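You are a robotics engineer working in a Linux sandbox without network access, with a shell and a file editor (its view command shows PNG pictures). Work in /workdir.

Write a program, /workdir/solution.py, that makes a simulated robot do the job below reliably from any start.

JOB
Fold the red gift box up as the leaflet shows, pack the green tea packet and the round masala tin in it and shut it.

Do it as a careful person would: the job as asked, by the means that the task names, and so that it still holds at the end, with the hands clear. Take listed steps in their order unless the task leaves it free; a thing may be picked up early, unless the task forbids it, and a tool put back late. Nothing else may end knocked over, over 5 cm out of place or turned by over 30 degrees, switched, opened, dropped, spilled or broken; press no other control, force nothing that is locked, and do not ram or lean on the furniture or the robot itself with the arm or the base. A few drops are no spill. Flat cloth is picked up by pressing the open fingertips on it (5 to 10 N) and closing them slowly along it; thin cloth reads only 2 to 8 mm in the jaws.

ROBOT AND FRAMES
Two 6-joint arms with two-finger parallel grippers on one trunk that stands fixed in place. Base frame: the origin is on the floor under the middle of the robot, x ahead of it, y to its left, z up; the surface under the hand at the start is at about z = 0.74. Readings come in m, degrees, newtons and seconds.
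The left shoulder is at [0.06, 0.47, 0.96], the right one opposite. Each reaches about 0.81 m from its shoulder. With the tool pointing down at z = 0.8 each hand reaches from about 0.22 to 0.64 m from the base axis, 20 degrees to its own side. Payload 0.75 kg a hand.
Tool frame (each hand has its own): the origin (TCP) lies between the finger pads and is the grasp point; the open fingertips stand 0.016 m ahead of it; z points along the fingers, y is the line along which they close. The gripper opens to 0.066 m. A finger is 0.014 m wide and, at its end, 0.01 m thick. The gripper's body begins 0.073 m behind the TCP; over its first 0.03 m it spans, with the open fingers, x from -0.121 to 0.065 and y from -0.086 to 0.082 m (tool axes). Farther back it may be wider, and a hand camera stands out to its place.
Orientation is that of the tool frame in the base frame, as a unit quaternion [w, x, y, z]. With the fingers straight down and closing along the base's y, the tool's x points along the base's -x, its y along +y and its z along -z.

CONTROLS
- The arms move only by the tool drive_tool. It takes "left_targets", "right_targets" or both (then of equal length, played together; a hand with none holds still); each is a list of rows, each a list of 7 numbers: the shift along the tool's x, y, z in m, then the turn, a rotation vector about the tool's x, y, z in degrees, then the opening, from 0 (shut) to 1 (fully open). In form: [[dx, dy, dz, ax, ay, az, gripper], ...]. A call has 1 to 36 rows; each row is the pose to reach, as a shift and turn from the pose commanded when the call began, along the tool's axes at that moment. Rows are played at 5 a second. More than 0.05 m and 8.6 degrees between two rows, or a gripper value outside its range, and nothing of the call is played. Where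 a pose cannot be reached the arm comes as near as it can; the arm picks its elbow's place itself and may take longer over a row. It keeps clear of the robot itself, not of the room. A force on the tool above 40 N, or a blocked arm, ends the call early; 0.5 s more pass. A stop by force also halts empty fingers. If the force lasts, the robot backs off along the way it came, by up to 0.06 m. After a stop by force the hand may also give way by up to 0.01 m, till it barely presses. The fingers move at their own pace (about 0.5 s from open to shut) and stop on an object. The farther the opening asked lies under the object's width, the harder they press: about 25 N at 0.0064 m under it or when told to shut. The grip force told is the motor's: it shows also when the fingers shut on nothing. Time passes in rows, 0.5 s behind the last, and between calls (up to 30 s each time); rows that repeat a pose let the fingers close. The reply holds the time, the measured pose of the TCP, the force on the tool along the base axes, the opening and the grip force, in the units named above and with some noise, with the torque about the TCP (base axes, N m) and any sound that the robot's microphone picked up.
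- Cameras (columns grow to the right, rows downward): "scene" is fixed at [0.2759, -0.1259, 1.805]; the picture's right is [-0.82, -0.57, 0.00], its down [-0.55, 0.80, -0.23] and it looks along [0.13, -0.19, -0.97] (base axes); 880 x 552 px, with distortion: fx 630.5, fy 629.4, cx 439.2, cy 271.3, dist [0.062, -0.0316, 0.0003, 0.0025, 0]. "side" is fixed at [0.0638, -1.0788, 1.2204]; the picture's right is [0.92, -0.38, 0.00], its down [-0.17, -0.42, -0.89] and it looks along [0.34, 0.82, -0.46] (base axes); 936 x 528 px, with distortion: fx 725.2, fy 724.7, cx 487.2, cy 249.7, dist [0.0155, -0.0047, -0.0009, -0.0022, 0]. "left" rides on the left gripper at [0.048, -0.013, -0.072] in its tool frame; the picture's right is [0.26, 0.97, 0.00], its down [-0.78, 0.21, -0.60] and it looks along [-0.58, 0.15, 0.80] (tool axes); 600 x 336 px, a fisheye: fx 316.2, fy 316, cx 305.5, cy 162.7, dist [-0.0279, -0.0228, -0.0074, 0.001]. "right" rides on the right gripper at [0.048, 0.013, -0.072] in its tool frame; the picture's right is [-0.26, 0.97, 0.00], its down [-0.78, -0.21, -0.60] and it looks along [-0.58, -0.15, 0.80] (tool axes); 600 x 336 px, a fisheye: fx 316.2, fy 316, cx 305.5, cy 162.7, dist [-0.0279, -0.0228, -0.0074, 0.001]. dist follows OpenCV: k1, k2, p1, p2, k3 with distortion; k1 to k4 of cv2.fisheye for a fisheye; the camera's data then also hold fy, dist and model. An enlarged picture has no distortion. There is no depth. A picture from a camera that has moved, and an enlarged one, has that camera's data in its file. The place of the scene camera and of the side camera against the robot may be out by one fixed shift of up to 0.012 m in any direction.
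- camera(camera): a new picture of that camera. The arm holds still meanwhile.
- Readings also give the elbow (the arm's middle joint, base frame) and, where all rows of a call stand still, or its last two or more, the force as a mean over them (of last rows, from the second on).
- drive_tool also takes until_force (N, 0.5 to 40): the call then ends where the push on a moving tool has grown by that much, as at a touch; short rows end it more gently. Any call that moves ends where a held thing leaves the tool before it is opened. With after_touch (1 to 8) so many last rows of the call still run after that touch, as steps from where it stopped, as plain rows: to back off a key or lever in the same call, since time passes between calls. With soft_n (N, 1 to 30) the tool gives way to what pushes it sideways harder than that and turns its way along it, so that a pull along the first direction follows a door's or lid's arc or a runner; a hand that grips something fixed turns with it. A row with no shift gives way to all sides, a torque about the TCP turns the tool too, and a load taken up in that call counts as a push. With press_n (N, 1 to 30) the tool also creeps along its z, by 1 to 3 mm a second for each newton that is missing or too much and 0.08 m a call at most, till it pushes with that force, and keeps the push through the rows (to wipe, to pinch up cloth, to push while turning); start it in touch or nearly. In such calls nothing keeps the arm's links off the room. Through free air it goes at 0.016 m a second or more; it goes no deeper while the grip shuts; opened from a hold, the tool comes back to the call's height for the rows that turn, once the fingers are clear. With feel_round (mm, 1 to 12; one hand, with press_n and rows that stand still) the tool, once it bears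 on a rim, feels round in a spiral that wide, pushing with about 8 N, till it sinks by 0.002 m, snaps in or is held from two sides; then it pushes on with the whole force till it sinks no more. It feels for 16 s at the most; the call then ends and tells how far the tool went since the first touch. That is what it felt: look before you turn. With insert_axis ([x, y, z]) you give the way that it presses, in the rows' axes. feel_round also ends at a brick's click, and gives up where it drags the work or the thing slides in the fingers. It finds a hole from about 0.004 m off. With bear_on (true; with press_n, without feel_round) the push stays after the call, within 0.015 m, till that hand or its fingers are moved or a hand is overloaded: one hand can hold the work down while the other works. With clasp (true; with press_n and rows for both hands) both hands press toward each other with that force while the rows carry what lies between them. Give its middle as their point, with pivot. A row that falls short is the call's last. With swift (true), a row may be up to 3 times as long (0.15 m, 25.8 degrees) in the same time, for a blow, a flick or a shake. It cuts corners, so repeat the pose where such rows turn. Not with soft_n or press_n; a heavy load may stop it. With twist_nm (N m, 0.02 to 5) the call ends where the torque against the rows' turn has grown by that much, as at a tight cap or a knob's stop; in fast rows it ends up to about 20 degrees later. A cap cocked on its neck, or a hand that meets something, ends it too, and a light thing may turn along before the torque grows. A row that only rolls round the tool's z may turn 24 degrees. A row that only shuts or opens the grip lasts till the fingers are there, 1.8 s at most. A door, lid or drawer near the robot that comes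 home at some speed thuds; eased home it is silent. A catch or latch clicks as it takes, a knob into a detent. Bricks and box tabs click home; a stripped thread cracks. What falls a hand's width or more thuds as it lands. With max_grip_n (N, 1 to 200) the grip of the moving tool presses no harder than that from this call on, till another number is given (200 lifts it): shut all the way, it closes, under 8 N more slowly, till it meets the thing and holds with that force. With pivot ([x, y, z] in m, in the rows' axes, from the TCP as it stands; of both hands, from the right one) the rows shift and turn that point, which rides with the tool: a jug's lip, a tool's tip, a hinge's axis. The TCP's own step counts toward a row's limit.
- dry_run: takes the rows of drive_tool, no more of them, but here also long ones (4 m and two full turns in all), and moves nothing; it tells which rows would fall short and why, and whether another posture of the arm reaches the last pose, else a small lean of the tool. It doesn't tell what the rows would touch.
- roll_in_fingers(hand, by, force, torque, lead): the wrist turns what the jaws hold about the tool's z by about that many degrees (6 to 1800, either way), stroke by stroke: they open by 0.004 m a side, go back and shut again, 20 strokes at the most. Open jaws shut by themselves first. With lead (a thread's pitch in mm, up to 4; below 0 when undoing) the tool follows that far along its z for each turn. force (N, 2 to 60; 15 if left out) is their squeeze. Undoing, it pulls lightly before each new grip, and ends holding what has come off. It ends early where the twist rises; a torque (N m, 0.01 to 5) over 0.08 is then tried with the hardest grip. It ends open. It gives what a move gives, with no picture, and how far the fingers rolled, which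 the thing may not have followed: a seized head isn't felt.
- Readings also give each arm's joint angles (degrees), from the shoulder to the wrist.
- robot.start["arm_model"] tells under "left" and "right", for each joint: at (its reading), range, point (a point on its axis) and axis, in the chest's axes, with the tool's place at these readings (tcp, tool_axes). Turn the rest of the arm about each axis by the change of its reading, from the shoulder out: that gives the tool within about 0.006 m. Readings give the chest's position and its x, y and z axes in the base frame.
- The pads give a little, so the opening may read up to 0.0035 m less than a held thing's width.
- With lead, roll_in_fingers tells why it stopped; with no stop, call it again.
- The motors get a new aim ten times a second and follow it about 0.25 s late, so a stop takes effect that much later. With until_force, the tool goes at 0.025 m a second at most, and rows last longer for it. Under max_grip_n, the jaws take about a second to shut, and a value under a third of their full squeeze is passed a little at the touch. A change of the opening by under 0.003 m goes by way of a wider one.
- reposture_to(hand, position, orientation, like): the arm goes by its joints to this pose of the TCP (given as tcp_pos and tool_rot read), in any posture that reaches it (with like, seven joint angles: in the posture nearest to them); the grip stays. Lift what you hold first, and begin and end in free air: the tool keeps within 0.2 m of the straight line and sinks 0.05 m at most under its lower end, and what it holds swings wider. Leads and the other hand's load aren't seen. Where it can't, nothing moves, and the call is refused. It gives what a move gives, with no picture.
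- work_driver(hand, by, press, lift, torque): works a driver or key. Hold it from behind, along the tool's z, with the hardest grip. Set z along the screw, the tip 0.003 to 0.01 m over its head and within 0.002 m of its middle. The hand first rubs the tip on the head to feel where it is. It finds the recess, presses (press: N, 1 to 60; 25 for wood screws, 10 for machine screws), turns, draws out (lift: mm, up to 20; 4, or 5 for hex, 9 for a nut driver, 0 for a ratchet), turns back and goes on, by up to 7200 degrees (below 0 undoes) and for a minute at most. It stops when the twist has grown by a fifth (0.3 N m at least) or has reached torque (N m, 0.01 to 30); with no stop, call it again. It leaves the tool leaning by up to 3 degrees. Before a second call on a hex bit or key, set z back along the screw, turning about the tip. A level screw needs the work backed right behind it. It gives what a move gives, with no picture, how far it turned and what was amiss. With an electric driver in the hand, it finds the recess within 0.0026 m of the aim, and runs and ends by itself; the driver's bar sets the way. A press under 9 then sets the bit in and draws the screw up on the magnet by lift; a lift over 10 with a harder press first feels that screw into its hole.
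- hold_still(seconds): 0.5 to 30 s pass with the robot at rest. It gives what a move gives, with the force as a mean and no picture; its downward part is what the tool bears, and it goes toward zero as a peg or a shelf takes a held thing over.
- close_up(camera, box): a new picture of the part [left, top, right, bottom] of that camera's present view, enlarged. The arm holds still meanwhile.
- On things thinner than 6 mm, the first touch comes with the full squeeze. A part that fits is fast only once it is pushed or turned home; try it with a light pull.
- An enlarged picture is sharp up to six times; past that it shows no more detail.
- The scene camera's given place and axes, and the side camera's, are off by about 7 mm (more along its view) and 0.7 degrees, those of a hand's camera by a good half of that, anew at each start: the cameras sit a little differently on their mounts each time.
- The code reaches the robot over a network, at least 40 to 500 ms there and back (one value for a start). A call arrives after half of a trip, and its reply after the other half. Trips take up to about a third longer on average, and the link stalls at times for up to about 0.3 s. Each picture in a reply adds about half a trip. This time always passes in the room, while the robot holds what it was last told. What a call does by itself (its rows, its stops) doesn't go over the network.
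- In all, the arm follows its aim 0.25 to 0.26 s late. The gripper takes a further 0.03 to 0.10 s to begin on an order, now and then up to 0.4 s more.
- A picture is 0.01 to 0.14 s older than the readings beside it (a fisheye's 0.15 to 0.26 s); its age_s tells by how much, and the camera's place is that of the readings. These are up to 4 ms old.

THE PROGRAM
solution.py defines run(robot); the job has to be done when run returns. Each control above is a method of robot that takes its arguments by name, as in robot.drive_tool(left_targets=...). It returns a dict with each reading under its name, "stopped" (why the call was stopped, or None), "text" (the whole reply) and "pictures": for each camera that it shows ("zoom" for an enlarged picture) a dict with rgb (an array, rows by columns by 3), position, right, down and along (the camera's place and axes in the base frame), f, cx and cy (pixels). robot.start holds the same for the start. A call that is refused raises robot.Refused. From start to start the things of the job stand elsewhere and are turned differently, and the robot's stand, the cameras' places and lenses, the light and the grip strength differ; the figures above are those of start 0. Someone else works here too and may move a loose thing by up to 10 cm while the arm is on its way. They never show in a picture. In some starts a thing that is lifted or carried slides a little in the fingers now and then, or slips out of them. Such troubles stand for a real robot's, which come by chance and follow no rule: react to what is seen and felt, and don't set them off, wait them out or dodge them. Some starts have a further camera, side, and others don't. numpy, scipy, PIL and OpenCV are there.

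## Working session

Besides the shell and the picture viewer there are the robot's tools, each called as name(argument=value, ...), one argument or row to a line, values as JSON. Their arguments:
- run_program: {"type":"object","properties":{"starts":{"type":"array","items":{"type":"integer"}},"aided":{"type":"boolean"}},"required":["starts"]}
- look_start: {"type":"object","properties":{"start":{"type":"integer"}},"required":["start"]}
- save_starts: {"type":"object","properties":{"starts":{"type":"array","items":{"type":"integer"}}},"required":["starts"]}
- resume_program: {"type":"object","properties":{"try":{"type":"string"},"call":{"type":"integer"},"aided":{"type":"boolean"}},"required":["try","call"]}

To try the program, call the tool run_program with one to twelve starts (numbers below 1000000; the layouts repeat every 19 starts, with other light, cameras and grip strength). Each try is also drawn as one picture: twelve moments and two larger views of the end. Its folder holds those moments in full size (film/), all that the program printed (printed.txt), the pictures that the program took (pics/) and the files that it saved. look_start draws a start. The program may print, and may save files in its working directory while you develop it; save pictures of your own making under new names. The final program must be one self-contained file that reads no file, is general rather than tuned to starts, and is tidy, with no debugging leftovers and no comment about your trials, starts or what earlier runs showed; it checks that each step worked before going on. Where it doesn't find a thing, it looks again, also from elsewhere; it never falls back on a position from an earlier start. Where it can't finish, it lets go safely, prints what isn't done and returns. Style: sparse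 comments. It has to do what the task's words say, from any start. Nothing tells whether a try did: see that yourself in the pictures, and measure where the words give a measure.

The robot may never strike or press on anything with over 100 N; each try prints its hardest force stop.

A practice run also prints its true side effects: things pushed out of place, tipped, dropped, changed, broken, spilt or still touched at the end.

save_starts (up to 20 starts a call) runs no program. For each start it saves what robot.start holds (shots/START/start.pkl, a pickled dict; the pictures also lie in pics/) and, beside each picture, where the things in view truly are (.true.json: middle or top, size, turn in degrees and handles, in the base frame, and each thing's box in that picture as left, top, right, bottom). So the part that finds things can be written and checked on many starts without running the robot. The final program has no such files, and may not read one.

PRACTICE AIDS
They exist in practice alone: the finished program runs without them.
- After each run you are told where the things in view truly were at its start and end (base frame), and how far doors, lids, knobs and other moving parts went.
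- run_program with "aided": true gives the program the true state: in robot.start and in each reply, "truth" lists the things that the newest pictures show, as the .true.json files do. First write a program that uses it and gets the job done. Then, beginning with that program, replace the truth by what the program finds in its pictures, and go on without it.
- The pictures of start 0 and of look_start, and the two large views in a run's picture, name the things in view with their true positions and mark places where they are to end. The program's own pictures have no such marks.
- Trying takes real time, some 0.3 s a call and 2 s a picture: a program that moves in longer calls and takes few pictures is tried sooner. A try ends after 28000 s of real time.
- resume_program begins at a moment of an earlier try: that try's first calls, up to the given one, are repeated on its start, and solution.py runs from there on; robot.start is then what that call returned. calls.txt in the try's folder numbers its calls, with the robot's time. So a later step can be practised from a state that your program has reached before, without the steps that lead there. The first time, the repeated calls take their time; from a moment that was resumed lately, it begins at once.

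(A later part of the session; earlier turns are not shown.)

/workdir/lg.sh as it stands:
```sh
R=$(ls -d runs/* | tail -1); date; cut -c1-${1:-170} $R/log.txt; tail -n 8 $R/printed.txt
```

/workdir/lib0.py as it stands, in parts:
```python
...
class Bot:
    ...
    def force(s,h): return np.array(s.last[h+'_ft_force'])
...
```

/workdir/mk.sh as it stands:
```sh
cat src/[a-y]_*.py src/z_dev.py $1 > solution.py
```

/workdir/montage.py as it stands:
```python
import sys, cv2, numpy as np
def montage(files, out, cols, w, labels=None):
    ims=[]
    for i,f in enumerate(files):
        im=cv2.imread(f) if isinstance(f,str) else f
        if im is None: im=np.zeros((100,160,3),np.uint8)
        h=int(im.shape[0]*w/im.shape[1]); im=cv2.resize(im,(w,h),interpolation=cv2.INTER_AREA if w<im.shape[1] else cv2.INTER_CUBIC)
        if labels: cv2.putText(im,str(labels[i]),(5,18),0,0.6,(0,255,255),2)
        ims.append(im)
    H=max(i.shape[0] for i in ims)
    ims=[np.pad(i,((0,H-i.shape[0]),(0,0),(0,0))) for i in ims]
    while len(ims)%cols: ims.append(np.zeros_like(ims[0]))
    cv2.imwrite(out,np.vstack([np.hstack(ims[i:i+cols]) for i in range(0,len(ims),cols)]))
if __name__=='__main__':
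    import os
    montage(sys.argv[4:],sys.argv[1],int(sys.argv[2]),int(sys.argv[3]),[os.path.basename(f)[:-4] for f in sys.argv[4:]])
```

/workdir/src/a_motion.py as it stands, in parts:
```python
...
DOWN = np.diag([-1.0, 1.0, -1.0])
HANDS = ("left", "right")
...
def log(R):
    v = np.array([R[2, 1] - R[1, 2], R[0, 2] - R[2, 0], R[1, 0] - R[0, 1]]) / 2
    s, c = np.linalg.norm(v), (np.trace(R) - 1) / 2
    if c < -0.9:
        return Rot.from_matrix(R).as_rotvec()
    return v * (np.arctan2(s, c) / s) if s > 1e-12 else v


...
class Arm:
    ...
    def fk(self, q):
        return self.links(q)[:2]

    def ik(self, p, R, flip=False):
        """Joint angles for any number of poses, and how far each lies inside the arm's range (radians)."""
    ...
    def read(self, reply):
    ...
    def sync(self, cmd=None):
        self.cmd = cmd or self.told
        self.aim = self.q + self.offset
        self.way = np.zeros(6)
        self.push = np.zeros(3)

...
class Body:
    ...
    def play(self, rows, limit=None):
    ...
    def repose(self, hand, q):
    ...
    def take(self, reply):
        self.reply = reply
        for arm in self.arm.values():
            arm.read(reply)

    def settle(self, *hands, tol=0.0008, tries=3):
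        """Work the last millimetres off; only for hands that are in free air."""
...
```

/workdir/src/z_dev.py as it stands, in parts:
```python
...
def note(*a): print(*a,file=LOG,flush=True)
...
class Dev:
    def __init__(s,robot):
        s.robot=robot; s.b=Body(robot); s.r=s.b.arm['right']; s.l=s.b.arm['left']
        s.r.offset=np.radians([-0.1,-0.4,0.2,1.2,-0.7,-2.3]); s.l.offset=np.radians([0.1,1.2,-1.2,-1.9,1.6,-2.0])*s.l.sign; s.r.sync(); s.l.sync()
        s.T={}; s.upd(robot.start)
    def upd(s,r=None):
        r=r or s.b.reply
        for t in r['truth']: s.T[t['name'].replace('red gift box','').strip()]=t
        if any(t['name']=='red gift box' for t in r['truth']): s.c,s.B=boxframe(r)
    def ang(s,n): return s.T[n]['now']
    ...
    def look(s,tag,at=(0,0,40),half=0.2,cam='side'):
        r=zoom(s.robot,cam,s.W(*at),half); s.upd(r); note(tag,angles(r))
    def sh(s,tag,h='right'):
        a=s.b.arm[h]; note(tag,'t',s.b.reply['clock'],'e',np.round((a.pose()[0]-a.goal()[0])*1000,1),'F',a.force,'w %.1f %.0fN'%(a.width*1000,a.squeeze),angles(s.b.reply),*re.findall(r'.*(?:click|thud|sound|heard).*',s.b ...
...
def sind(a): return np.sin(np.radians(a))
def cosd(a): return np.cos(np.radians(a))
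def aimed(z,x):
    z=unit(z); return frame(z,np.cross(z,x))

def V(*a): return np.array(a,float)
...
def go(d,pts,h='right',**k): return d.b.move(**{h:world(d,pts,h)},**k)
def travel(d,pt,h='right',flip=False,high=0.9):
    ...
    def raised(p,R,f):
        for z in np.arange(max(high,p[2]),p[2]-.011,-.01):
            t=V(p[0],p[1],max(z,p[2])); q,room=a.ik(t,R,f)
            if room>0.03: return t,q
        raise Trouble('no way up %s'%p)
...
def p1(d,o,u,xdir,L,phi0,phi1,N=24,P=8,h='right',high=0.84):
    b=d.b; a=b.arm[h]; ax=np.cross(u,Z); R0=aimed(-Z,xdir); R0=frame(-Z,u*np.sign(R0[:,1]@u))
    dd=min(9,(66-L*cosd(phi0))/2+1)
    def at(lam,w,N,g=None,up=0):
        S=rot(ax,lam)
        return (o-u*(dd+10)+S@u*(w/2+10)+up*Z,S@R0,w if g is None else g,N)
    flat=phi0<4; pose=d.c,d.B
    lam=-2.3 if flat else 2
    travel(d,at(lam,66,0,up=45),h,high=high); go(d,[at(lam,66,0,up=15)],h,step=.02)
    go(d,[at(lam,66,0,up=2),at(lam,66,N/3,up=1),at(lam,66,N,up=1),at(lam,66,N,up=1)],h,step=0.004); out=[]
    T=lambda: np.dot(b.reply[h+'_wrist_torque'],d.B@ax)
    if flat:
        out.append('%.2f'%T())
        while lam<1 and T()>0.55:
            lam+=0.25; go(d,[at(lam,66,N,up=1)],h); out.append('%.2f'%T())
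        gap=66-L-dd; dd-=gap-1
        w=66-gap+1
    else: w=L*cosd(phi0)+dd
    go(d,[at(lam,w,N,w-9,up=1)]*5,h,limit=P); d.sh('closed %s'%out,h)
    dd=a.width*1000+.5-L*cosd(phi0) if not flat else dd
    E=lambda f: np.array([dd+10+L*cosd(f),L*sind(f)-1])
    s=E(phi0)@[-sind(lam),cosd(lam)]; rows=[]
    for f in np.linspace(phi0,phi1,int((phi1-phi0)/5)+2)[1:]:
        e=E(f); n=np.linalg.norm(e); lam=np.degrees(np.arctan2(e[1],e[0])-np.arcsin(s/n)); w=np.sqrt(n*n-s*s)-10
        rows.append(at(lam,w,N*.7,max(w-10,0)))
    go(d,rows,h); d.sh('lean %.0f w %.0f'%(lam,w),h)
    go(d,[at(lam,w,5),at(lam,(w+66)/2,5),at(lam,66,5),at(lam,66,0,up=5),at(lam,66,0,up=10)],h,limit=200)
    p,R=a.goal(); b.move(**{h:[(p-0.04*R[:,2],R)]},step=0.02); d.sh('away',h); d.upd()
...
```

```bash
cd /workdir && sh lg.sh 200; tail -1 $(ls -d runs/* | tail -1)/calls.txt
```

```text
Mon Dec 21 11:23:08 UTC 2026
entry t 39.4 e [ 2.8 -0.1 -0.8] F [-2.1 -3.9  2. ] w 36.1 0N fw=34 box [0.387, -0.129, 0.747] yaw -89.0 tilt 0
shut t 41.1 e [10.8  0.7  5.9] F [ 4.5  1.6 10.7] w 7.5 29N fw=43 box [0.395, -0.129, 0.747] yaw -89.0 tilt 0
62 t 43.0 e [ 2.   0.3 -0.1] F [-2.2 -1.1 -3.8] w 2.0 9N fw=61 box [0.392, -0.131, 0.747] yaw -90.0 tilt 0
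90 t 45.0 e [4.  1.5 0.9] F [-5.  -3.3  4.2] w 2.0 9N fw=89 box [0.393, -0.13, 0.747] yaw -89.0 tilt 0
slid t 46.7 e [ 1.9  0.4 -1.2] F [ 4.1  3.8 -3. ] w 2.0 8N fw=90 box [0.338, -0.152, 0.747] yaw -105.0 tilt 0
136 t 49.8 e [3.4 2.1 0.9] F [-6.3 -4.   6.8] w 2.0 9N fw=137 box [0.338, -0.152, 0.747] yaw -105.0 tilt 0
free t 59.8 e [ 3.1 -1.6 -0.4] F [-0.7 -0.6 -3.4] w 39.7 0N fw=80 box [0.339, -0.153, 0.747] yaw -106.0 tilt 0
end fw=80 box [0.339, -0.153, 0.747] yaw -106.0 tilt 0
33 60.3 s close_up
```

```bash
cd /workdir && cat > e16.py <<'EOF'
def run(robot):
    d=Dev(robot); b=d.b; a=d.r; n='right back ear'
    d.look('0')
    for phi1 in (35,70,70):
        p1(d,V(83.3,79,2),X,-Y,52,d.ang(n),phi1,N=24 if d.ang(n)<4 else 14,high=.88)
        if d.ang(n)>26: break
    d.look('ear',(100,80,20),.15); e0=d.ang(n)
    H=V(83.3,56,1); gam=30
    def hold(phi,eps,g,back=0,N=0):
        t=V(0,cosd(phi),sind(phi)); m=V(0,-sind(phi),cosd(phi)); e=cosd(eps)*X+sind(eps)*m
        z=-(cosd(gam)*e+sind(gam)*t)
        return (H+33*t+28*e-back*z,aimed(z,-t),g,N)
    def ent(g,back,off):
        R=hold(0,56,0)[1]; return (H+40*Y+40*V(cosd(e0),0,sind(e0))+(14-back)*R[:,2]+off*V(-sind(56),0,cosd(56)),R,g,0)
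    travel(d,ent(34,40,6),flip=True,high=.9); d.sh('hover'); note(np.degrees(a.q)); go(d,[ent(34,0,6)],step=.012); d.sh('entry'); d.look('entry',(100,80,20),.15)
    go(d,[ent(24,0,1),ent(12,0,0),ent(0,0,0),ent(0,0,0),ent(0,0,0)]); d.sh('shut')
    go(d,[hold(0,56,0,N=2),hold(0,56,0,N=2)],step=.004); d.sh('56')
    go(d,[hold(0,56,6),hold(0,56,6),hold(0,56,0),hold(0,56,0),hold(0,56,0)]); d.sh('56')
    for ph,ep in ((15,52),(30,45),(60,25),(80,5),(95,-5),(115,-12),(134,-18)):
        go(d,[hold(ph,ep,0,N=1)],turn=5); d.sh('%d %d'%(ph,ep))
        if ph in (60,134): d.look('',(50,50,60),.3)
    b.take(robot.hold_still(seconds=5))
    go(d,[hold(115,-12,0),hold(95,-5,0),hold(80,0,0),hold(80,0,20),hold(80,0,36),hold(80,0,36,back=50)]); d.sh('free'); d.look('end',(50,50,60),.3)
EOF
sh mk.sh e16.py
```

```text
(no output)
```

resume_program(
  try="023_start16",
  call=33,
  aided=true,
)

```text
start 16: the program crashed; ended at 118 s after 37 calls; force stops 0; side effects: none; picture: runs/024_start16/film.png
truly, at the start (base frame, m): red gift box middle [0.384, -0.132, 0.747], turned -90.0 degrees; green tea packet middle [0.448, 0.246, 0.754], turned 20.0 degrees; red gift box inside top [0.388, -0.132, 0.748], turned -90.0 degrees; round masala tin middle [0.346, 0.259, 0.754], turned 31.0 degrees; red gift box front wall middle [0.299, -0.132, 0.747], turned to 0.0 degrees (shut 90.0, open 0.0); red gift box right front ear middle [0.301, -0.24, 0.747], turned to -0.0 degrees (shut 90.0, open 0.0); red gift box left front ear middle [0.301, -0.024, 0.747], turned to -0.0 degrees (shut 90.0, open 0.0); red gift box left inner wall middle [0.384, 0.045, 0.747], turned to -0.0 degrees (shut 90.0, open 0.0); red gift box right outer wall middle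 [0.384, -0.247, 0.747], turned to 0.0 degrees (shut 90.0, open 0.0); red gift box left outer wall middle [0.384, -0.017, 0.747], turned to 0.0 degrees (shut 90.0, open 0.0); grey work board middle [0.457, -0.132, 0.743], turned -90.0 degrees; red gift box back wall middle [0.469, -0.132, 0.747], turned to -0.0 degrees (shut 90.0, open 0.0); red gift box left wall top middle [0.384, 0.014, 0.747], turned to -0.0 degrees (shut 90.0, open 0.0); red gift box right wall top middle [0.384, -0.278, 0.747], turned to -0.0 degrees (shut 90.0, open 0.0); red gift box right back ear middle [0.467, -0.24, 0.747], turned to 0.0 degrees (shut 90.0, open 0.0); red gift box left back ear middle [0.467, -0.024, 0.747], turned to 0.0 degrees (shut 90.0, open 0.0)
truly, at the end (base frame, m): red gift box middle [0.351, -0.112, 0.747], turned -105.0 degrees; green tea packet middle [0.451, 0.25, 0.754], turned 20.0 degrees; red gift box inside top [0.355, -0.113, 0.748], turned -105.0 degrees; round masala tin middle [0.349, 0.263, 0.754], turned 31.0 degrees; red gift box right back ear middle [0.403, -0.238, 0.747], turned to 0.6 degrees (shut 90.0, open 0.0); red gift box back wall middle [0.433, -0.134, 0.747], turned to 0.0 degrees (shut 90.0, open 0.0); grey work board middle [0.46, -0.127, 0.743], turned -90.0 degrees; red gift box right outer wall middle [0.32, -0.222, 0.747], turned to 0.0 degrees (shut 90.0, open 0.0); red gift box right lid wing middle [0.489, -0.253, 0.747], turned to 0.3 degrees (shut 90.0, open 0.0); red gift box lid middle [0.514, -0.157, 0.747], turned to -0.0 degrees (shut 90.0, open 0.0); red gift box right wall top middle [0.312, -0.253, 0.747], turned to 0.0 degrees (shut 90.0, open 0.0); red gift box right front ear middle [0.263, -0.199, 0.774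], turned to -0.6 degrees (shut 90.0, open 0.0); red gift box front wall middle [0.292, -0.095, 0.775], turned to 79.7 degrees (shut 90.0, open 0.0); red gift box right inner wall middle [0.304, -0.282, 0.747], turned to 0.0 degrees (shut 90.0, open 0.0); red gift box left back ear middle [0.46, -0.03, 0.747], turned to 0.3 degrees (shut 90.0, open 0.0); red gift box left lid wing middle [0.542, -0.062, 0.747], turned to 1.0 degrees (shut 90.0, open 0.0)
truly, parts that move: red gift box front wall turns from 90 (shut) to 0 (open) degrees: 0 at the start, 0 to 137.7 on the way, 79.7 at the end; red gift box right front ear turns from 90 (shut) to 0 (open) degrees: -0 at the start, -0.7 to -0 on the way, -0.6 at the end; red gift box left front ear turns from 90 (shut) to 0 (open) degrees: -0 at the start, -0.7 to -0 on the way, -0.7 at the end; red gift box left inner wall turns from 90 (shut) to 0 (open) degrees: -0 at the start, -0 to -0 on the way, -0 at the end; red gift box right outer wall turns from 90 (shut) to 0 (open) degrees: 0 at the start, 0 to 0.1 on the way, 0 at the end; red gift box left outer wall turns from 90 (shut) to 0 (open) degrees: 0 at the start, 0 to 0.3 on the way, 0 at the end; red gift box back wall turns from 90 (shut) to 0 (open) degrees: -0 at the start, -0.2 to 0.1 on the way, 0 at the end; red gift box left wall top turns from 90 (shut) to 0 (open) degrees: -0 at the start, -0 to -0 on the way, 0 at the end
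Traceback (most recent call last):
  File "solution.py", line 374, in run
    travel(d,ent(34,40,6),flip=True,high=.9); d.sh('hover'); note(np.degrees(a.q)); go(d,[ent(34,0,6)],step=.012); d.sh('entry'); d.look('entry',(100,80,20),.15)
    ~~~~~~^^^^^^^^^^^^^^^^^^^^^^^^^^^^^^^^^^
  File "solution.py", line 315, in travel
    t0,q0=raised(p0,R0,f0); t1,q1=raised(p,R,flip)
          ~~~~~~^^^^^^^^^^
  File "solution.py", line 313, in raised
    raise Trouble('no way up %s'%p)
<run_path>.Trouble: no way up [ 0.4094 -0.2052  0.8161]
```

```bash
cd /workdir && sh lg.sh 200; tail -1 $(ls -d runs/* | tail -1)/calls.txt
```

```text
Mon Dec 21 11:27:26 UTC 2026
0 fw=80 lfe=-1 rfe=-1 box [0.339, -0.153, 0.747] yaw -106.0 tilt 0
closed ['0.69', '0.56', '0.61', '0.53'] t 74.3 e [-1.   4.8  2.7] F [ 2.6  1.  14.2] w 55.5 0N fw=80 rfe=-1 box [0.336, -0.154, 0.747] yaw -106.0 tilt 0
lean 27 w 53 t 76.9 e [ 1.6  7.4 -3.1] F [-3.7 -8.2 12.5] w 42.1 0N fw=80 rfe=-1 box [0.341, -0.144, 0.747] yaw -106.0 tilt 0
away t 79.7 e [ 0.4 10.1  2.4] F [-0.5 -0.8 -3.3] w 65.4 0N fw=80 rfe=-1 box [0.343, -0.136, 0.747] yaw -106.0 tilt 0
closed ['0.56', '0.60', '0.59', '0.60', '0.62', '0.58', '0.54'] t 93.9 e [-1.4  4.2  1.7] F [ 3.3  0.9 12.6] w 53.2 0N fw=80 rfe=-1 box [0.342, -0.136, 0.747] yaw -106.0 tilt 0
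lean 57 w 47 t 98.0 e [ 4.   7.3 -5.3] F [ -8.9 -10.1  21.3] w 37.3 0N fw=80 rbe=1 rfe=-1 box [0.348, -0.126, 0.747] yaw -106.0 tilt 0
away t 100.8 e [0.7 8.6 3.6] F [-8.  -9.9  2.4] w 66.0 0N fw=80 llw=1 rbe=1 rfe=-1 box [0.348, -0.124, 0.747] yaw -106.0 tilt 0
closed ['0.77', '0.50'] t 110.7 e [0.1 2.6 3. ] F [ 4.3  0.3 16.2] w 52.4 0N fw=80 rfe=-1 box [0.347, -0.124, 0.747] yaw -105.0 tilt 0
lean 55 w 47 t 114.7 e [ 5.2  6.9 -5. ] F [-4.  -7.1 18.6] w 37.5 0N fw=80 rbe=1 rfe=-1 box [0.352, -0.113, 0.747] yaw -105.0 tilt 0
away t 117.5 e [0.2 6.4 3.5] F [ -9.2 -10.2   1.7] w 65.9 0N fw=80 rbe=1 rfe=-1 box [0.351, -0.112, 0.747] yaw -105.0 tilt 0
ear fw=80 llw=1 rbe=1 rfe=-1 box [0.351, -0.112, 0.747] yaw -105.0 tilt 0
    travel(d,ent(34,40,6),flip=True,high=.9); d.sh('hover'); note(np.degrees(a.q)); go(d,[ent(34,0,6)],step=.012); d.sh('entry'); d.look('entry',(100,80,20),.15)
    ~~~~~~^^^^^^^^^^^^^^^^^^^^^^^^^^^^^^^^^^
  File "solution.py", line 315, in travel
    t0,q0=raised(p0,R0,f0); t1,q1=raised(p,R,flip)
          ~~~~~~^^^^^^^^^^
  File "solution.py", line 313, in raised
    raise Trouble('no way up %s'%p)
<run_path>.Trouble: no way up [ 0.4094 -0.2052  0.8161]
70 117.7 s close_up
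```

```bash
cd /workdir && python3 - <<'EOF'
s=open('src/z_dev.py').read()
s=s.replace("def __init__(s,robot):\n        s.robot=robot;","def __init__(s,robot,sync=('right','left')):\n        s.robot=robot;")
s=s.replace("        s.T={}; s.upd(robot.start)","        s.T={}; s.upd(robot.start)\n        for h in sync: s.b.repose(h,s.b.arm[h].aim)")
s=s.replace("go(d,[at(lam,66,0,up=15)],h,step=.02)\n","go(d,[at(lam,66,0,up=8)],h,step=.02); b.settle(h); d.sh('settled %s'%np.degrees(a.bias).round(2),h)\n")
s=s.replace("w=np.sqrt(n*n-s*s)-10\n        rows.append(at(lam,w,N*.7,max(w-10,0)))","w=np.sqrt(n*n-s*s)-10\n        rows.append(at(lam,w,N*.7,max(w-10,0)))\n        if lam>46: break")
s=s.replace("if room>0.03: return t,q","if room>0.03 or z<p[2]+.001: return t,q")
open('src/z_dev.py','w').write(s)
EOF
sed -i 's/for phi1 in (35,70,70)/for phi1 in (30,70,70)/' e16.py; sh mk.sh e16.py
```

```text
(no output)
```

resume_program(
  try="023_start16",
  call=33,
  aided=true,
)

```text
start 16: the program ran to its end; ended at 137 s after 50 calls; force stops 0; side effects: none; picture: runs/025_start16/film.png
truly, at the start (base frame, m): red gift box middle [0.384, -0.132, 0.747], turned -90.0 degrees; green tea packet middle [0.448, 0.246, 0.754], turned 20.0 degrees; red gift box inside top [0.388, -0.132, 0.748], turned -90.0 degrees; round masala tin middle [0.346, 0.259, 0.754], turned 31.0 degrees; red gift box front wall middle [0.299, -0.132, 0.747], turned to 0.0 degrees (shut 90.0, open 0.0); red gift box right front ear middle [0.301, -0.24, 0.747], turned to -0.0 degrees (shut 90.0, open 0.0); red gift box left front ear middle [0.301, -0.024, 0.747], turned to -0.0 degrees (shut 90.0, open 0.0); red gift box left inner wall middle [0.384, 0.045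, 0.747], turned to -0.0 degrees (shut 90.0, open 0.0); red gift box right outer wall middle [0.384, -0.247, 0.747], turned to 0.0 degrees (shut 90.0, open 0.0); red gift box left outer wall middle [0.384, -0.017, 0.747], turned to 0.0 degrees (shut 90.0, open 0.0); grey work board middle [0.457, -0.132, 0.743], turned -90.0 degrees; red gift box back wall middle [0.469, -0.132, 0.747], turned to -0.0 degrees (shut 90.0, open 0.0); red gift box left wall top middle [0.384, 0.014, 0.747], turned to -0.0 degrees (shut 90.0, open 0.0); red gift box right wall top middle [0.384, -0.278, 0.747], turned to -0.0 degrees (shut 90.0, open 0.0); red gift box right back ear middle [0.467, -0.24, 0.747], turned to 0.0 degrees (shut 90.0, open 0.0); red gift box left back ear middle [0.467, -0.024, 0.747], turned to 0.0 degrees (shut 90.0, open 0.0)
truly, at the end (base frame, m): red gift box middle [0.361, -0.142, 0.747], turned -103.0 degrees; green tea packet middle [0.448, 0.246, 0.754], turned 19.0 degrees; red gift box inside top [0.365, -0.143, 0.748], turned -103.0 degrees; round masala tin middle [0.346, 0.259, 0.754], turned 31.0 degrees; red gift box right back ear middle [0.398, -0.262, 0.774], turned to 2.3 degrees (shut 90.0, open 0.0); red gift box right inner wall middle [0.32, -0.314, 0.748], turned to -0.0 degrees (shut 90.0, open 0.0); red gift box right wall top middle [0.328, -0.284, 0.748], turned to 0.8 degrees (shut 90.0, open 0.0); red gift box right lid wing middle [0.425, -0.259, 0.857], turned to 0.8 degrees (shut 90.0, open 0.0); red gift box right outer wall middle [0.335, -0.254, 0.747], turned to 0.6 degrees (shut 90.0, open 0.0); red gift box right front ear middle [0.277, -0.233, 0.774], turned to -0.6 degrees (shut 90.0, open 0.0); red gift box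 back wall middle [0.424, -0.157, 0.775], turned to 73.3 degrees (shut 90.0, open 0.0); red gift box lid middle [0.447, -0.162, 0.855], turned to 0.1 degrees (shut 90.0, open 0.0); red gift box front wall middle [0.302, -0.128, 0.775], turned to 79.7 degrees (shut 90.0, open 0.0); grey work board middle [0.457, -0.132, 0.743], turned -90.0 degrees; red gift box tuck flap middle [0.47, -0.168, 0.932], turned to -0.0 degrees (shut 90.0, open 0.0); red gift box left lid wing middle [0.47, -0.066, 0.857], turned to 1.0 degrees (shut 90.0, open 0.0)
truly, parts that move: red gift box front wall turns from 90 (shut) to 0 (open) degrees: 0 at the start, 0 to 80.1 on the way, 79.7 at the end; red gift box right front ear turns from 90 (shut) to 0 (open) degrees: -0 at the start, -0.7 to -0 on the way, -0.6 at the end; red gift box left front ear turns from 90 (shut) to 0 (open) degrees: -0 at the start, -0.7 to -0 on the way, -0.7 at the end; red gift box left inner wall turns from 90 (shut) to 0 (open) degrees: -0 at the start, -0 to -0 on the way, -0 at the end; red gift box right outer wall turns from 90 (shut) to 0 (open) degrees: 0 at the start, 0 to 1.9 on the way, 0.6 at the end; red gift box left outer wall turns from 90 (shut) to 0 (open) degrees: 0 at the start, 0 to 0 on the way, 0 at the end; red gift box back wall turns from 90 (shut) to 0 (open) degrees: -0 at the start, -0.1 to 133.6 on the way, 73.3 at the end; red gift box left wall top turns from 90 (shut) to 0 (open) degrees: -0 at the start, -0 to -0 on the way, 0 at the end
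```

```bash
cd /workdir && sh lg.sh 200; tail -1 $(ls -d runs/* | tail -1)/calls.txt
```

```text
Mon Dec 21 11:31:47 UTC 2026
0 fw=80 lfe=-1 rfe=-1 box [0.339, -0.153, 0.747] yaw -106.0 tilt 0
settled [ 0.14 -0.87 -0.33  0.1  -0.08  0.  ] t 71.2 e [-0.4  0.3  0. ] F [ 0.3 -0.6 -3.6] w 65.8 0N fw=80 rfe=-1 box [0.339, -0.153, 0.747] yaw -106.0 tilt 0
closed ['1.22', '0.84', '0.81', '0.83', '-0.04'] t 78.2 e [-0.1  0.2  0.9] F [ 2.7  2.6 14.9] w 56.8 8N fw=80 rfe=-1 box [0.338, -0.156, 0.747] yaw -106.0 tilt 0
lean 23 w 53 t 80.1 e [ 0.6 -1.3 -0.6] F [-8.2 -9.3 23.8] w 54.5 6N fw=80 rbe=28 rfe=-1 box [0.341, -0.153, 0.747] yaw -107.0 tilt 0
away t 83.0 e [-2.8  2.1 -1.3] F [ 1.1  0.1 -3.1] w 65.8 0N fw=80 rbe=8 rfe=-1 box [0.342, -0.15, 0.747] yaw -106.0 tilt 0
settled [ 0.14 -0.93 -0.45  0.17  0.12  0.  ] t 89.2 e [ 0.2  0.5 -0.2] F [-2.1 -1.4 -3.7] w 65.8 0N fw=80 rbe=8 rfe=-1 box [0.342, -0.15, 0.747] yaw -106.0 tilt 0
closed [] t 92.7 e [ 0.6 -1.2  0.4] F [-4.1 -5.1 15.9] w 62.3 7N fw=80 rbe=8 rfe=-1 box [0.342, -0.151, 0.747] yaw -107.0 tilt 0
lean 48 w 52 t 96.0 e [ 1.6 -2.3  0.8] F [-7.9 -9.7 19.6] w 51.1 6N fw=80 rbe=69 rfe=-1 box [0.343, -0.15, 0.747] yaw -107.0 tilt 0
away t 98.8 e [-2.3  1.2 -2.1] F [-6.9 -8.   2.1] w 65.6 0N fw=80 llw=1 rbe=32 rfe=-1 box [0.343, -0.148, 0.747] yaw -107.0 tilt 0
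ear fw=80 llw=1 rbe=32 rfe=-1 box [0.343, -0.148, 0.747] yaw -107.0 tilt 0
hover t 107.0 e [-0.1  1.  -0.8] F [-6.2 -0.7  2.4] w 33.7 0N fw=80 llw=1 rbe=32 rfe=-1 box [0.343, -0.148, 0.747] yaw -107.0 tilt 0
[   5.5107   36.7315  101.2088 -138.3415  -69.0541  169.7961]
entry t 108.5 e [ 4.  -5.7  5.2] F [ 2.2 -7.9 16.8] w 33.2 0N fw=80 llw=1 rbe=32 rfe=-1 box [0.343, -0.148, 0.747] yaw -107.0 tilt 0
entry fw=80 llw=1 rbe=32 rfe=-1 box [0.343, -0.148, 0.747] yaw -107.0 tilt 0
shut t 110.5 e [5.1 5.5 9.2] F [ 4.3  0.5 14.8] w 5.8 22N fw=80 rbe=41 rfe=-1 rlw=1 box [0.347, -0.144, 0.747] yaw -109.0 tilt 0
56 t 112.5 e [3.8 0.8 2.8] F [-0.5 -1.5  1.8] w 0.8 33N fw=80 rbe=55 rfe=-1 rlw=1 box [0.346, -0.145, 0.747] yaw -108.0 tilt 0
56 t 114.4 e [3.9 1.3 3.4] F [-0.8 -1.2  0.6] w 0.7 32N fw=80 lbe=1 rbe=56 rfe=-1 rlw=1 box [0.344, -0.146, 0.747] yaw -108.0 tilt 0
15 52 t 116.0 e [3.5 0.8 4.1] F [5.7 0.  3.4] w 0.8 33N bw=14 fw=80 lbe=1 rbe=51 rfe=-1 rlw=1 box [0.345, -0.145, 0.747] yaw -108.0 tilt 0
30 45 t 117.5 e [3.6 1.2 5. ] F [ 4.1 -0.4  5. ] w 0.8 33N bw=29 fw=80 lbe=1 rbe=44 rfe=-1 rlw=1 box [0.345, -0.145, 0.747] yaw -108.0 tilt 0
60 25 t 119.9 e [5.2 1.6 7.4] F [-1.1  0.1 14.8] w 1.3 33N bw=57 fw=80 llw=1 rbe=24 rfe=-1 rlw=1 row=2 box [0.345, -0.144, 0.75] yaw -107.0 tilt 2
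 bw=58 fw=80 llw=1 rbe=24 rfe=-1 rlw=1 row=2 box [0.345, -0.144, 0.75] yaw -107.0 tilt 2
80 5 t 122.1 e [3.2 2.6 7.2] F [-6.9 -1.4 14.7] w 1.1 33N bw=79 fw=80 llw=1 rbe=7 rfe=-1 rlw=1 row=1 box [0.343, -0.143, 0.748] yaw -104.0 tilt 1
95 -5 t 123.6 e [2.1 3.8 7.8] F [-7.1 -1.7 14.5] w 0.9 33N bw=94 fw=80 llw=1 rbe=-2 rfe=-1 rlw=1 row=1 box [0.342, -0.143, 0.747] yaw -103.0 tilt 0
115 -12 t 125.4 e [1.9 2.5 5.4] F [ 2.1 -0.8  3.8] w 0.8 33N bw=116 fw=80 llw=1 rbe=-7 rfe=-1 rlw=1 row=1 box [0.342, -0.145, 0.747] yaw -101.0 tilt 0
134 -18 t 126.9 e [1.8 1.7 4.3] F [ 3.3 -0.6 -0.7] w 0.8 33N bw=134 fw=80 llw=1 rbe=-15 rfe=-1 rlw=1 row=1 box [0.346, -0.144, 0.747] yaw -103.0 tilt 0
 bw=134 fw=80 llw=1 rbe=-15 rfe=-1 rlw=1 row=1 box [0.346, -0.144, 0.747] yaw -103.0 tilt 0
free t 136.7 e [ 2.5  0.1 -1.2] F [ 3.1 -0.3 -5.5] w 35.9 0N bw=73 fw=80 llw=1 rbe=2 rfe=-1 rlw=1 row=1 rwt=1 box [0.361, -0.142, 0.747] yaw -103.0 tilt 0
end bw=73 fw=80 llw=1 rbe=2 rfe=-1 rlw=1 row=1 rwt=1 box [0.361, -0.142, 0.747] yaw -103.0 tilt 0
83 136.9 s close_up
```

```bash
cd /workdir && ls runs/025_start16/pics/*.png | tail -8; python3 montage.py v/m.png 2 800 $(ls runs/025_start16/pics/*zoom*.png | tail -4)
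```

```text
runs/025_start16/pics/046_zoom.png
runs/025_start16/pics/049_side.png
runs/025_start16/pics/050_zoom.png
runs/025_start16/pics/082_zoom.png
runs/025_start16/pics/088_zoom.png
runs/025_start16/pics/097_zoom.png
runs/025_start16/pics/103_zoom.png
runs/025_start16/pics/107_zoom.png
```

View /workdir/v/m.png

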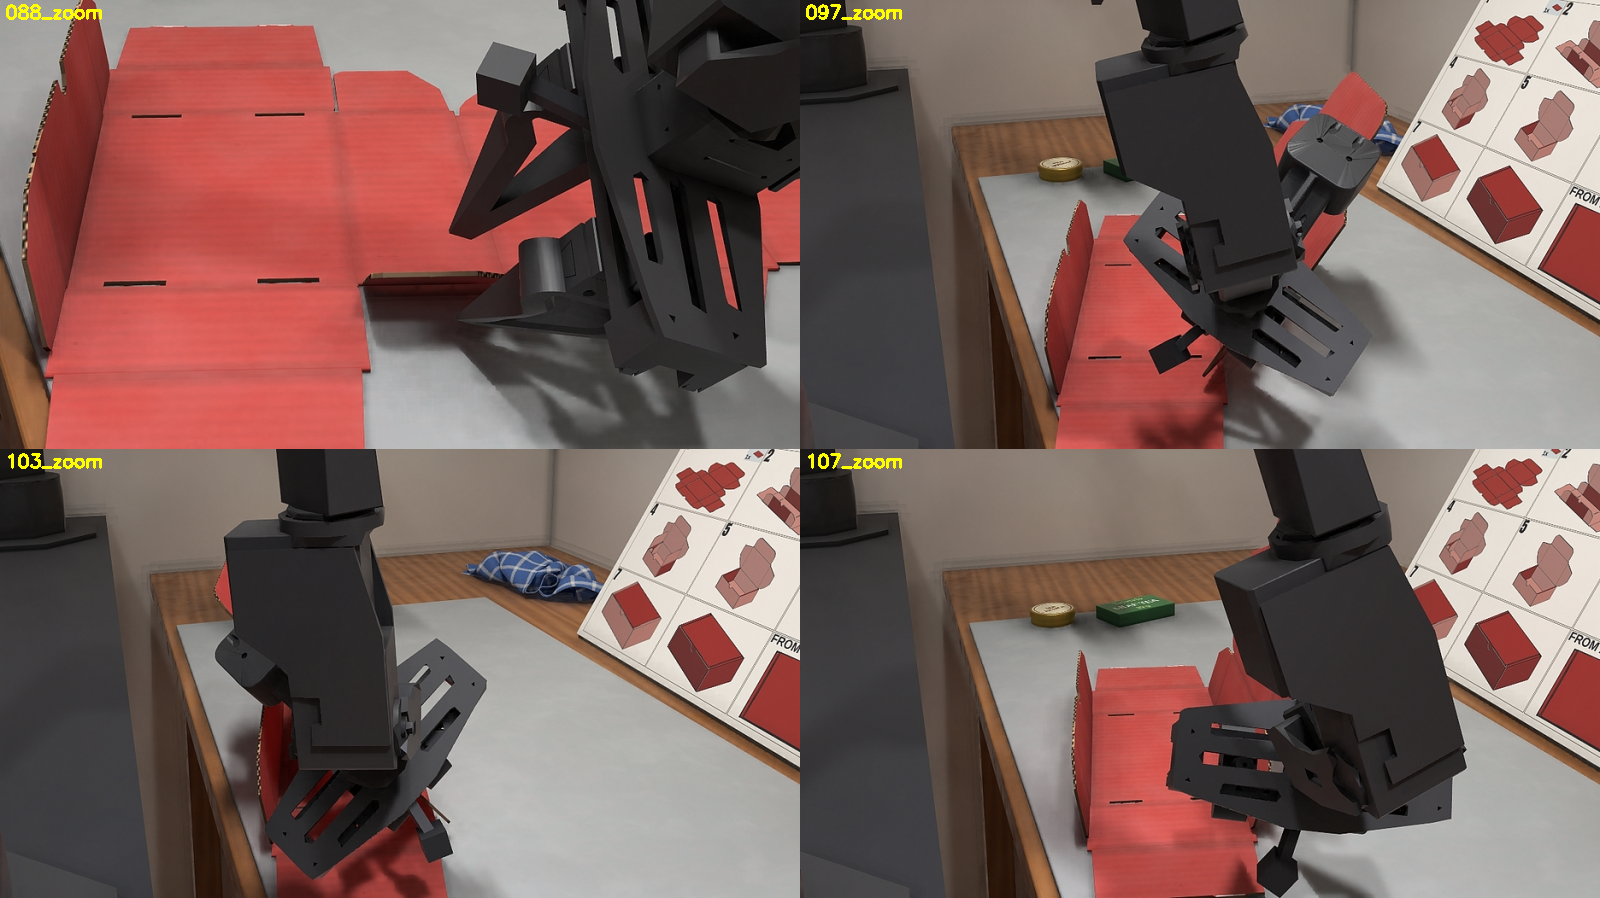

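```bash
cd /workdir
cat > e17.py <<'EOF'
def run(robot):
    import random
    d=Dev(robot); b=d.b; rng=np.random.default_rng(int(abs(robot.start['right_tcp_pos'][0])*1e4)); D=[]
    for a in b.arm.values(): a.offset[:]=0; a.sync(a.cmd)
    global PLAY
    PLAY=PLAY*0
    def target(h,flip,q0):
        a=b.arm[h]; s=1 if h=='left' else -1
        while True:
            p=V(rng.uniform(.27,.52),s*rng.uniform(.17,.5),rng.uniform(.87,.93))
            t=rng.uniform(35,62) if flip else rng.uniform(0,50)*rng.integers(0,2); az=rng.uniform(0,360)
            z=V(sind(t)*cosd(az),sind(t)*sind(az),-cosd(t)); R=aimed(z,-Z+rng.normal(size=3)*(.5 if t>25 else 5))
            q,room=a.ik(p,R,flip)
            if room>.12 and abs(q[4])>.45 and q[2]<2.4 and np.abs(q-q0).max()<2.6 and all(a.fk(q0+(q-q0)*t)[0][2]>.85 for t in (.25,.5,.75)): return q
    def rec():
        D.append({h:(a.aim.copy(),a.q.copy(),a.way.copy(),a.force.copy()) for h,a in b.arm.items()})
    def jump(Q,slow=1):
        rows={}
        n=1
        for h,q in Q.items():
            a=b.arm[h]; L=[a.fk(a.aim+(q-a.aim)*t) for t in np.linspace(0,1,30)]
            n=max(n,int(np.ceil(slow*29*max(max(np.linalg.norm(u[0]-v[0])/.04,np.degrees(np.linalg.norm(log(u[1].T@v[1])))/7) for u,v in zip(L,L[1:])))))
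        b.play({h:[(b.arm[h].aim+(q-b.arm[h].aim)*t,.03,0*Z) for t in np.arange(1,n+1)/n] for h,q in Q.items()})
    for h in HANDS:
        a=b.arm[h]; b.repose(h,a.ik(V(.38,.3 if h=='left' else -.3,.95),DOWN)[0])
    for flip in (False,True):
        for k in range(9):
            if flip and k==0:
                for h in HANDS:
                    while True:
                        q=target(h,True,np.radians([0,20,100,-60,-50,0]))
                        try: b.repose(h,q); break
                        except robot.Refused as e: note(e)
            else: jump({h:target(h,flip,b.arm[h].aim) for h in HANDS})
            for j in range(2):
                sg={h:rng.choice([-1,1],6) for h in HANDS} if j==0 else {h:-sg[h] for h in HANDS}
                jump({h:b.arm[h].aim+sg[h]*np.radians(3) for h in HANDS},3); rec()
    pickle.dump(D,open('sag.pkl','wb'))
EOF
sh mk.sh e17.py
```

```text
(no output)
```

run_program(
  starts=[16,3,8],
  aided=true,
)

```text
start 16: the program ran to its end; ended at 127 s after 59 calls; force stops 0; side effects: none; picture: runs/026_start16/film.png
truly, at the start (base frame, m): red gift box middle [0.384, -0.132, 0.747], turned -90.0 degrees; green tea packet middle [0.448, 0.246, 0.754], turned 20.0 degrees; red gift box inside top [0.388, -0.132, 0.748], turned -90.0 degrees; round masala tin middle [0.346, 0.259, 0.754], turned 31.0 degrees; red gift box front wall middle [0.299, -0.132, 0.747], turned to 0.0 degrees (shut 90.0, open 0.0); red gift box right front ear middle [0.301, -0.24, 0.747], turned to -0.0 degrees (shut 90.0, open 0.0); red gift box left front ear middle [0.301, -0.024, 0.747], turned to -0.0 degrees (shut 90.0, open 0.0); red gift box left inner wall middle [0.384, 0.045, 0.747], turned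 to -0.0 degrees (shut 90.0, open 0.0); red gift box right outer wall middle [0.384, -0.247, 0.747], turned to 0.0 degrees (shut 90.0, open 0.0); red gift box left outer wall middle [0.384, -0.017, 0.747], turned to 0.0 degrees (shut 90.0, open 0.0); grey work board middle [0.457, -0.132, 0.743], turned -90.0 degrees; red gift box back wall middle [0.469, -0.132, 0.747], turned to -0.0 degrees (shut 90.0, open 0.0); red gift box left wall top middle [0.384, 0.014, 0.747], turned to -0.0 degrees (shut 90.0, open 0.0); red gift box right wall top middle [0.384, -0.278, 0.747], turned to -0.0 degrees (shut 90.0, open 0.0); red gift box right back ear middle [0.467, -0.24, 0.747], turned to 0.0 degrees (shut 90.0, open 0.0); red gift box left back ear middle [0.467, -0.024, 0.747], turned to 0.0 degrees (shut 90.0, open 0.0)
truly, at the end (base frame, m): red gift box middle [0.384, -0.132, 0.747], turned -90.0 degrees; green tea packet middle [0.448, 0.246, 0.754], turned 20.0 degrees; red gift box inside top [0.388, -0.132, 0.748], turned -90.0 degrees; round masala tin middle [0.346, 0.259, 0.754], turned 31.0 degrees; red gift box right inner wall middle [0.384, -0.309, 0.747], turned to -0.0 degrees (shut 90.0, open 0.0); red gift box right wall top middle [0.384, -0.278, 0.747], turned to -0.0 degrees (shut 90.0, open 0.0); red gift box right back ear middle [0.467, -0.24, 0.747], turned to 0.0 degrees (shut 90.0, open 0.0); red gift box right lid wing middle [0.555, -0.231, 0.747], turned to 0.0 degrees (shut 90.0, open 0.0); red gift box right outer wall middle [0.384, -0.247, 0.747], turned to 0.0 degrees (shut 90.0, open 0.0); red gift box right front ear middle [0.301, -0.24, 0.747], turned to -0.0 degrees (shut 90.0, open 0.0); yellow napkin middle [0.775, -0.489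, 0.754]; red gift box left inner wall middle [0.384, 0.045, 0.747], turned to -0.0 degrees (shut 90.0, open 0.0); red gift box back wall middle [0.469, -0.132, 0.747], turned to -0.0 degrees (shut 90.0, open 0.0); grey work board middle [0.457, -0.132, 0.743], turned -90.0 degrees; red gift box lid middle [0.553, -0.132, 0.747], turned to -0.0 degrees (shut 90.0, open 0.0); red gift box left wall top middle [0.384, 0.014, 0.747], turned to -0.0 degrees (shut 90.0, open 0.0)
truly, parts that move: red gift box front wall turns from 90 (shut) to 0 (open) degrees: 0 at the start, 0 to 0 on the way, 0 at the end; red gift box right front ear turns from 90 (shut) to 0 (open) degrees: -0 at the start, -0 to -0 on the way, -0 at the end; red gift box left front ear turns from 90 (shut) to 0 (open) degrees: -0 at the start, -0 to -0 on the way, -0 at the end; red gift box left inner wall turns from 90 (shut) to 0 (open) degrees: -0 at the start, -0 to -0 on the way, -0 at the end; red gift box right outer wall turns from 90 (shut) to 0 (open) degrees: 0 at the start, 0 to 0 on the way, 0 at the end; red gift box left outer wall turns from 90 (shut) to 0 (open) degrees: 0 at the start, 0 to 0 on the way, 0 at the end; red gift box back wall turns from 90 (shut) to 0 (open) degrees: -0 at the start, -0 to -0 on the way, -0 at the end; red gift box left wall top turns from 90 (shut) to 0 (open) degrees: -0 at the start, -0 to -0 on the way, -0 at the end

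start 3: the program ran to its end; ended at 127 s after 60 calls; force stops 0; side effects: none; picture: runs/026_start3/film.png
truly, at the start (base frame, m): red gift box middle [0.384, -0.132, 0.747], turned -90.0 degrees; green tea packet middle [0.422, 0.133, 0.754], turned -43.0 degrees; red gift box inside top [0.388, -0.132, 0.748], turned -90.0 degrees; round masala tin middle [0.309, 0.208, 0.754], turned 61.0 degrees; red gift box left inner wall middle [0.384, 0.045, 0.747], turned to -0.0 degrees (shut 90.0, open 0.0); red gift box left wall top middle [0.384, 0.014, 0.747], turned to -0.0 degrees (shut 90.0, open 0.0); red gift box left outer wall middle [0.384, -0.017, 0.747], turned to 0.0 degrees (shut 90.0, open 0.0); red gift box left front ear middle [0.301, -0.024, 0.747], turned to -0.0 degrees (shut 90.0, open 0.0); red gift box front wall middle [0.299, -0.132, 0.747], turned to 0.0 degrees (shut 90.0, open 0.0); red gift box left back ear middle [0.467, -0.024, 0.747], turned to 0.0 degrees (shut 90.0, open 0.0); red gift box right front ear middle [0.301, -0.24, 0.747], turned to -0.0 degrees (shut 90.0, open 0.0); red gift box right outer wall middle [0.384, -0.247, 0.747], turned to 0.0 degrees (shut 90.0, open 0.0); grey work board middle [0.457, -0.132, 0.743], turned -90.0 degrees; red gift box back wall middle [0.469, -0.132, 0.747], turned to -0.0 degrees (shut 90.0, open 0.0); red gift box right wall top middle [0.384, -0.278, 0.747], turned to -0.0 degrees (shut 90.0, open 0.0); red gift box right back ear middle [0.467, -0.24, 0.747], turned to 0.0 degrees (shut 90.0, open 0.0)
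truly, at the end (base frame, m): red gift box middle [0.384, -0.132, 0.747], turned -90.0 degrees; green tea packet middle [0.422, 0.133, 0.754], turned -43.0 degrees; red gift box inside top [0.388, -0.132, 0.748], turned -90.0 degrees; round masala tin middle [0.309, 0.208, 0.754], turned 61.0 degrees; red gift box right back ear middle [0.467, -0.24, 0.747], turned to 0.0 degrees (shut 90.0, open 0.0); red gift box right outer wall middle [0.384, -0.247, 0.747], turned to 0.0 degrees (shut 90.0, open 0.0); red gift box back wall middle [0.469, -0.132, 0.747], turned to -0.0 degrees (shut 90.0, open 0.0); grey work board middle [0.457, -0.132, 0.743], turned -90.0 degrees; red gift box right wall top middle [0.384, -0.278, 0.747], turned to -0.0 degrees (shut 90.0, open 0.0); red gift box right inner wall middle [0.384, -0.309, 0.747], turned to -0.0 degrees (shut 90.0, open 0.0); red gift box right lid wing middle [0.555, -0.231, 0.747], turned to 0.0 degrees (shut 90.0, open 0.0); red gift box right front ear middle [0.301, -0.24, 0.747], turned to -0.0 degrees (shut 90.0, open 0.0); red gift box lid middle [0.553, -0.132, 0.747], turned to -0.0 degrees (shut 90.0, open 0.0); red gift box front wall middle [0.299, -0.132, 0.747], turned to 0.0 degrees (shut 90.0, open 0.0); red gift box left back ear middle [0.467, -0.024, 0.747], turned to 0.0 degrees (shut 90.0, open 0.0); red gift box left outer wall middle [0.384, -0.017, 0.747], turned to 0.0 degrees (shut 90.0, open 0.0)
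truly, parts that move: red gift box left inner wall turns from 90 (shut) to 0 (open) degrees: -0 at the start, -0 to -0 on the way, -0 at the end; red gift box left wall top turns from 90 (shut) to 0 (open) degrees: -0 at the start, -0 to -0 on the way, -0 at the end; red gift box left outer wall turns from 90 (shut) to 0 (open) degrees: 0 at the start, 0 to 0 on the way, 0 at the end; red gift box left front ear turns from 90 (shut) to 0 (open) degrees: -0 at the start, -0 to -0 on the way, -0 at the end; red gift box front wall turns from 90 (shut) to 0 (open) degrees: 0 at the start, 0 to 0 on the way, 0 at the end; red gift box left back ear turns from 90 (shut) to 0 (open) degrees: 0 at the start, 0 to 0 on the way, 0 at the end; red gift box right front ear turns from 90 (shut) to 0 (open) degrees: -0 at the start, -0 to -0 on the way, -0 at the end; red gift box right outer wall turns from 90 (shut) to 0 (open) degrees: 0 at the start, 0 to 0 on the way, 0 at the end

start 8: the program ran to its end; ended at 138 s after 62 calls; force stops 0; side effects: none; picture: runs/026_start8/film.png
truly, at the start (base frame, m): red gift box middle [0.334, -0.082, 0.747], turned -90.0 degrees; green tea packet middle [0.38, 0.274, 0.754], turned 69.0 degrees; red gift box inside top [0.338, -0.082, 0.748], turned -90.0 degrees; round masala tin middle [0.467, 0.152, 0.754], turned 158.0 degrees; red gift box left inner wall middle [0.334, 0.095, 0.747], turned to -0.0 degrees (shut 90.0, open 0.0); red gift box left wall top middle [0.334, 0.064, 0.747], turned to -0.0 degrees (shut 90.0, open 0.0); red gift box left outer wall middle [0.334, 0.033, 0.747], turned to 0.0 degrees (shut 90.0, open 0.0); red gift box left back ear middle [0.417, 0.026, 0.747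], turned to 0.0 degrees (shut 90.0, open 0.0); red gift box left front ear middle [0.251, 0.026, 0.747], turned to -0.0 degrees (shut 90.0, open 0.0); red gift box left lid wing middle [0.505, 0.017, 0.747], turned to 0.0 degrees (shut 90.0, open 0.0); red gift box front wall middle [0.249, -0.082, 0.747], turned to 0.0 degrees (shut 90.0, open 0.0); red gift box right front ear middle [0.251, -0.19, 0.747], turned to -0.0 degrees (shut 90.0, open 0.0); grey work board middle [0.407, -0.082, 0.743], turned -90.0 degrees; red gift box back wall middle [0.419, -0.082, 0.747], turned to -0.0 degrees (shut 90.0, open 0.0); red gift box right outer wall middle [0.334, -0.197, 0.747], turned to 0.0 degrees (shut 90.0, open 0.0); red gift box right wall top middle [0.334, -0.228, 0.747], turned to -0.0 degrees (shut 90.0, open 0.0)
truly, at the end (base frame, m): red gift box middle [0.334, -0.082, 0.747], turned -90.0 degrees; green tea packet middle [0.38, 0.274, 0.754], turned 69.0 degrees; red gift box inside top [0.338, -0.082, 0.748], turned -90.0 degrees; round masala tin middle [0.467, 0.152, 0.754], turned 158.0 degrees; red gift box left inner wall middle [0.334, 0.095, 0.747], turned to -0.0 degrees (shut 90.0, open 0.0); red gift box left wall top middle [0.334, 0.064, 0.747], turned to -0.0 degrees (shut 90.0, open 0.0); yellow napkin middle [0.725, -0.439, 0.754]; red gift box left outer wall middle [0.334, 0.033, 0.747], turned to 0.0 degrees (shut 90.0, open 0.0); red gift box left back ear middle [0.417, 0.026, 0.747], turned to 0.0 degrees (shut 90.0, open 0.0); red gift box right inner wall middle [0.334, -0.259, 0.747], turned to -0.0 degrees (shut 90.0, open 0.0); red gift box left front ear middle [0.251, 0.026, 0.747], turned to -0.0 degrees (shut 90.0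, open 0.0); red gift box left lid wing middle [0.505, 0.017, 0.747], turned to 0.0 degrees (shut 90.0, open 0.0); red gift box right lid wing middle [0.505, -0.181, 0.747], turned to 0.0 degrees (shut 90.0, open 0.0); red gift box right back ear middle [0.417, -0.19, 0.747], turned to 0.0 degrees (shut 90.0, open 0.0); red gift box right wall top middle [0.334, -0.228, 0.747], turned to -0.0 degrees (shut 90.0, open 0.0); red gift box right outer wall middle [0.334, -0.197, 0.747], turned to 0.0 degrees (shut 90.0, open 0.0)
truly, parts that move: red gift box left inner wall turns from 90 (shut) to 0 (open) degrees: -0 at the start, -0 to -0 on the way, -0 at the end; red gift box left wall top turns from 90 (shut) to 0 (open) degrees: -0 at the start, -0 to -0 on the way, -0 at the end; red gift box left outer wall turns from 90 (shut) to 0 (open) degrees: 0 at the start, 0 to 0 on the way, 0 at the end; red gift box left back ear turns from 90 (shut) to 0 (open) degrees: 0 at the start, 0 to 0 on the way, 0 at the end; red gift box left front ear turns from 90 (shut) to 0 (open) degrees: -0 at the start, -0 to -0 on the way, -0 at the end; red gift box left lid wing turns from 90 (shut) to 0 (open) degrees: 0 at the start, 0 to 0 on the way, 0 at the end; red gift box front wall turns from 90 (shut) to 0 (open) degrees: 0 at the start, 0 to 0 on the way, 0 at the end; red gift box right front ear turns from 90 (shut) to 0 (open) degrees: -0 at the start, -0 to -0 on the way, -0 at the end
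```

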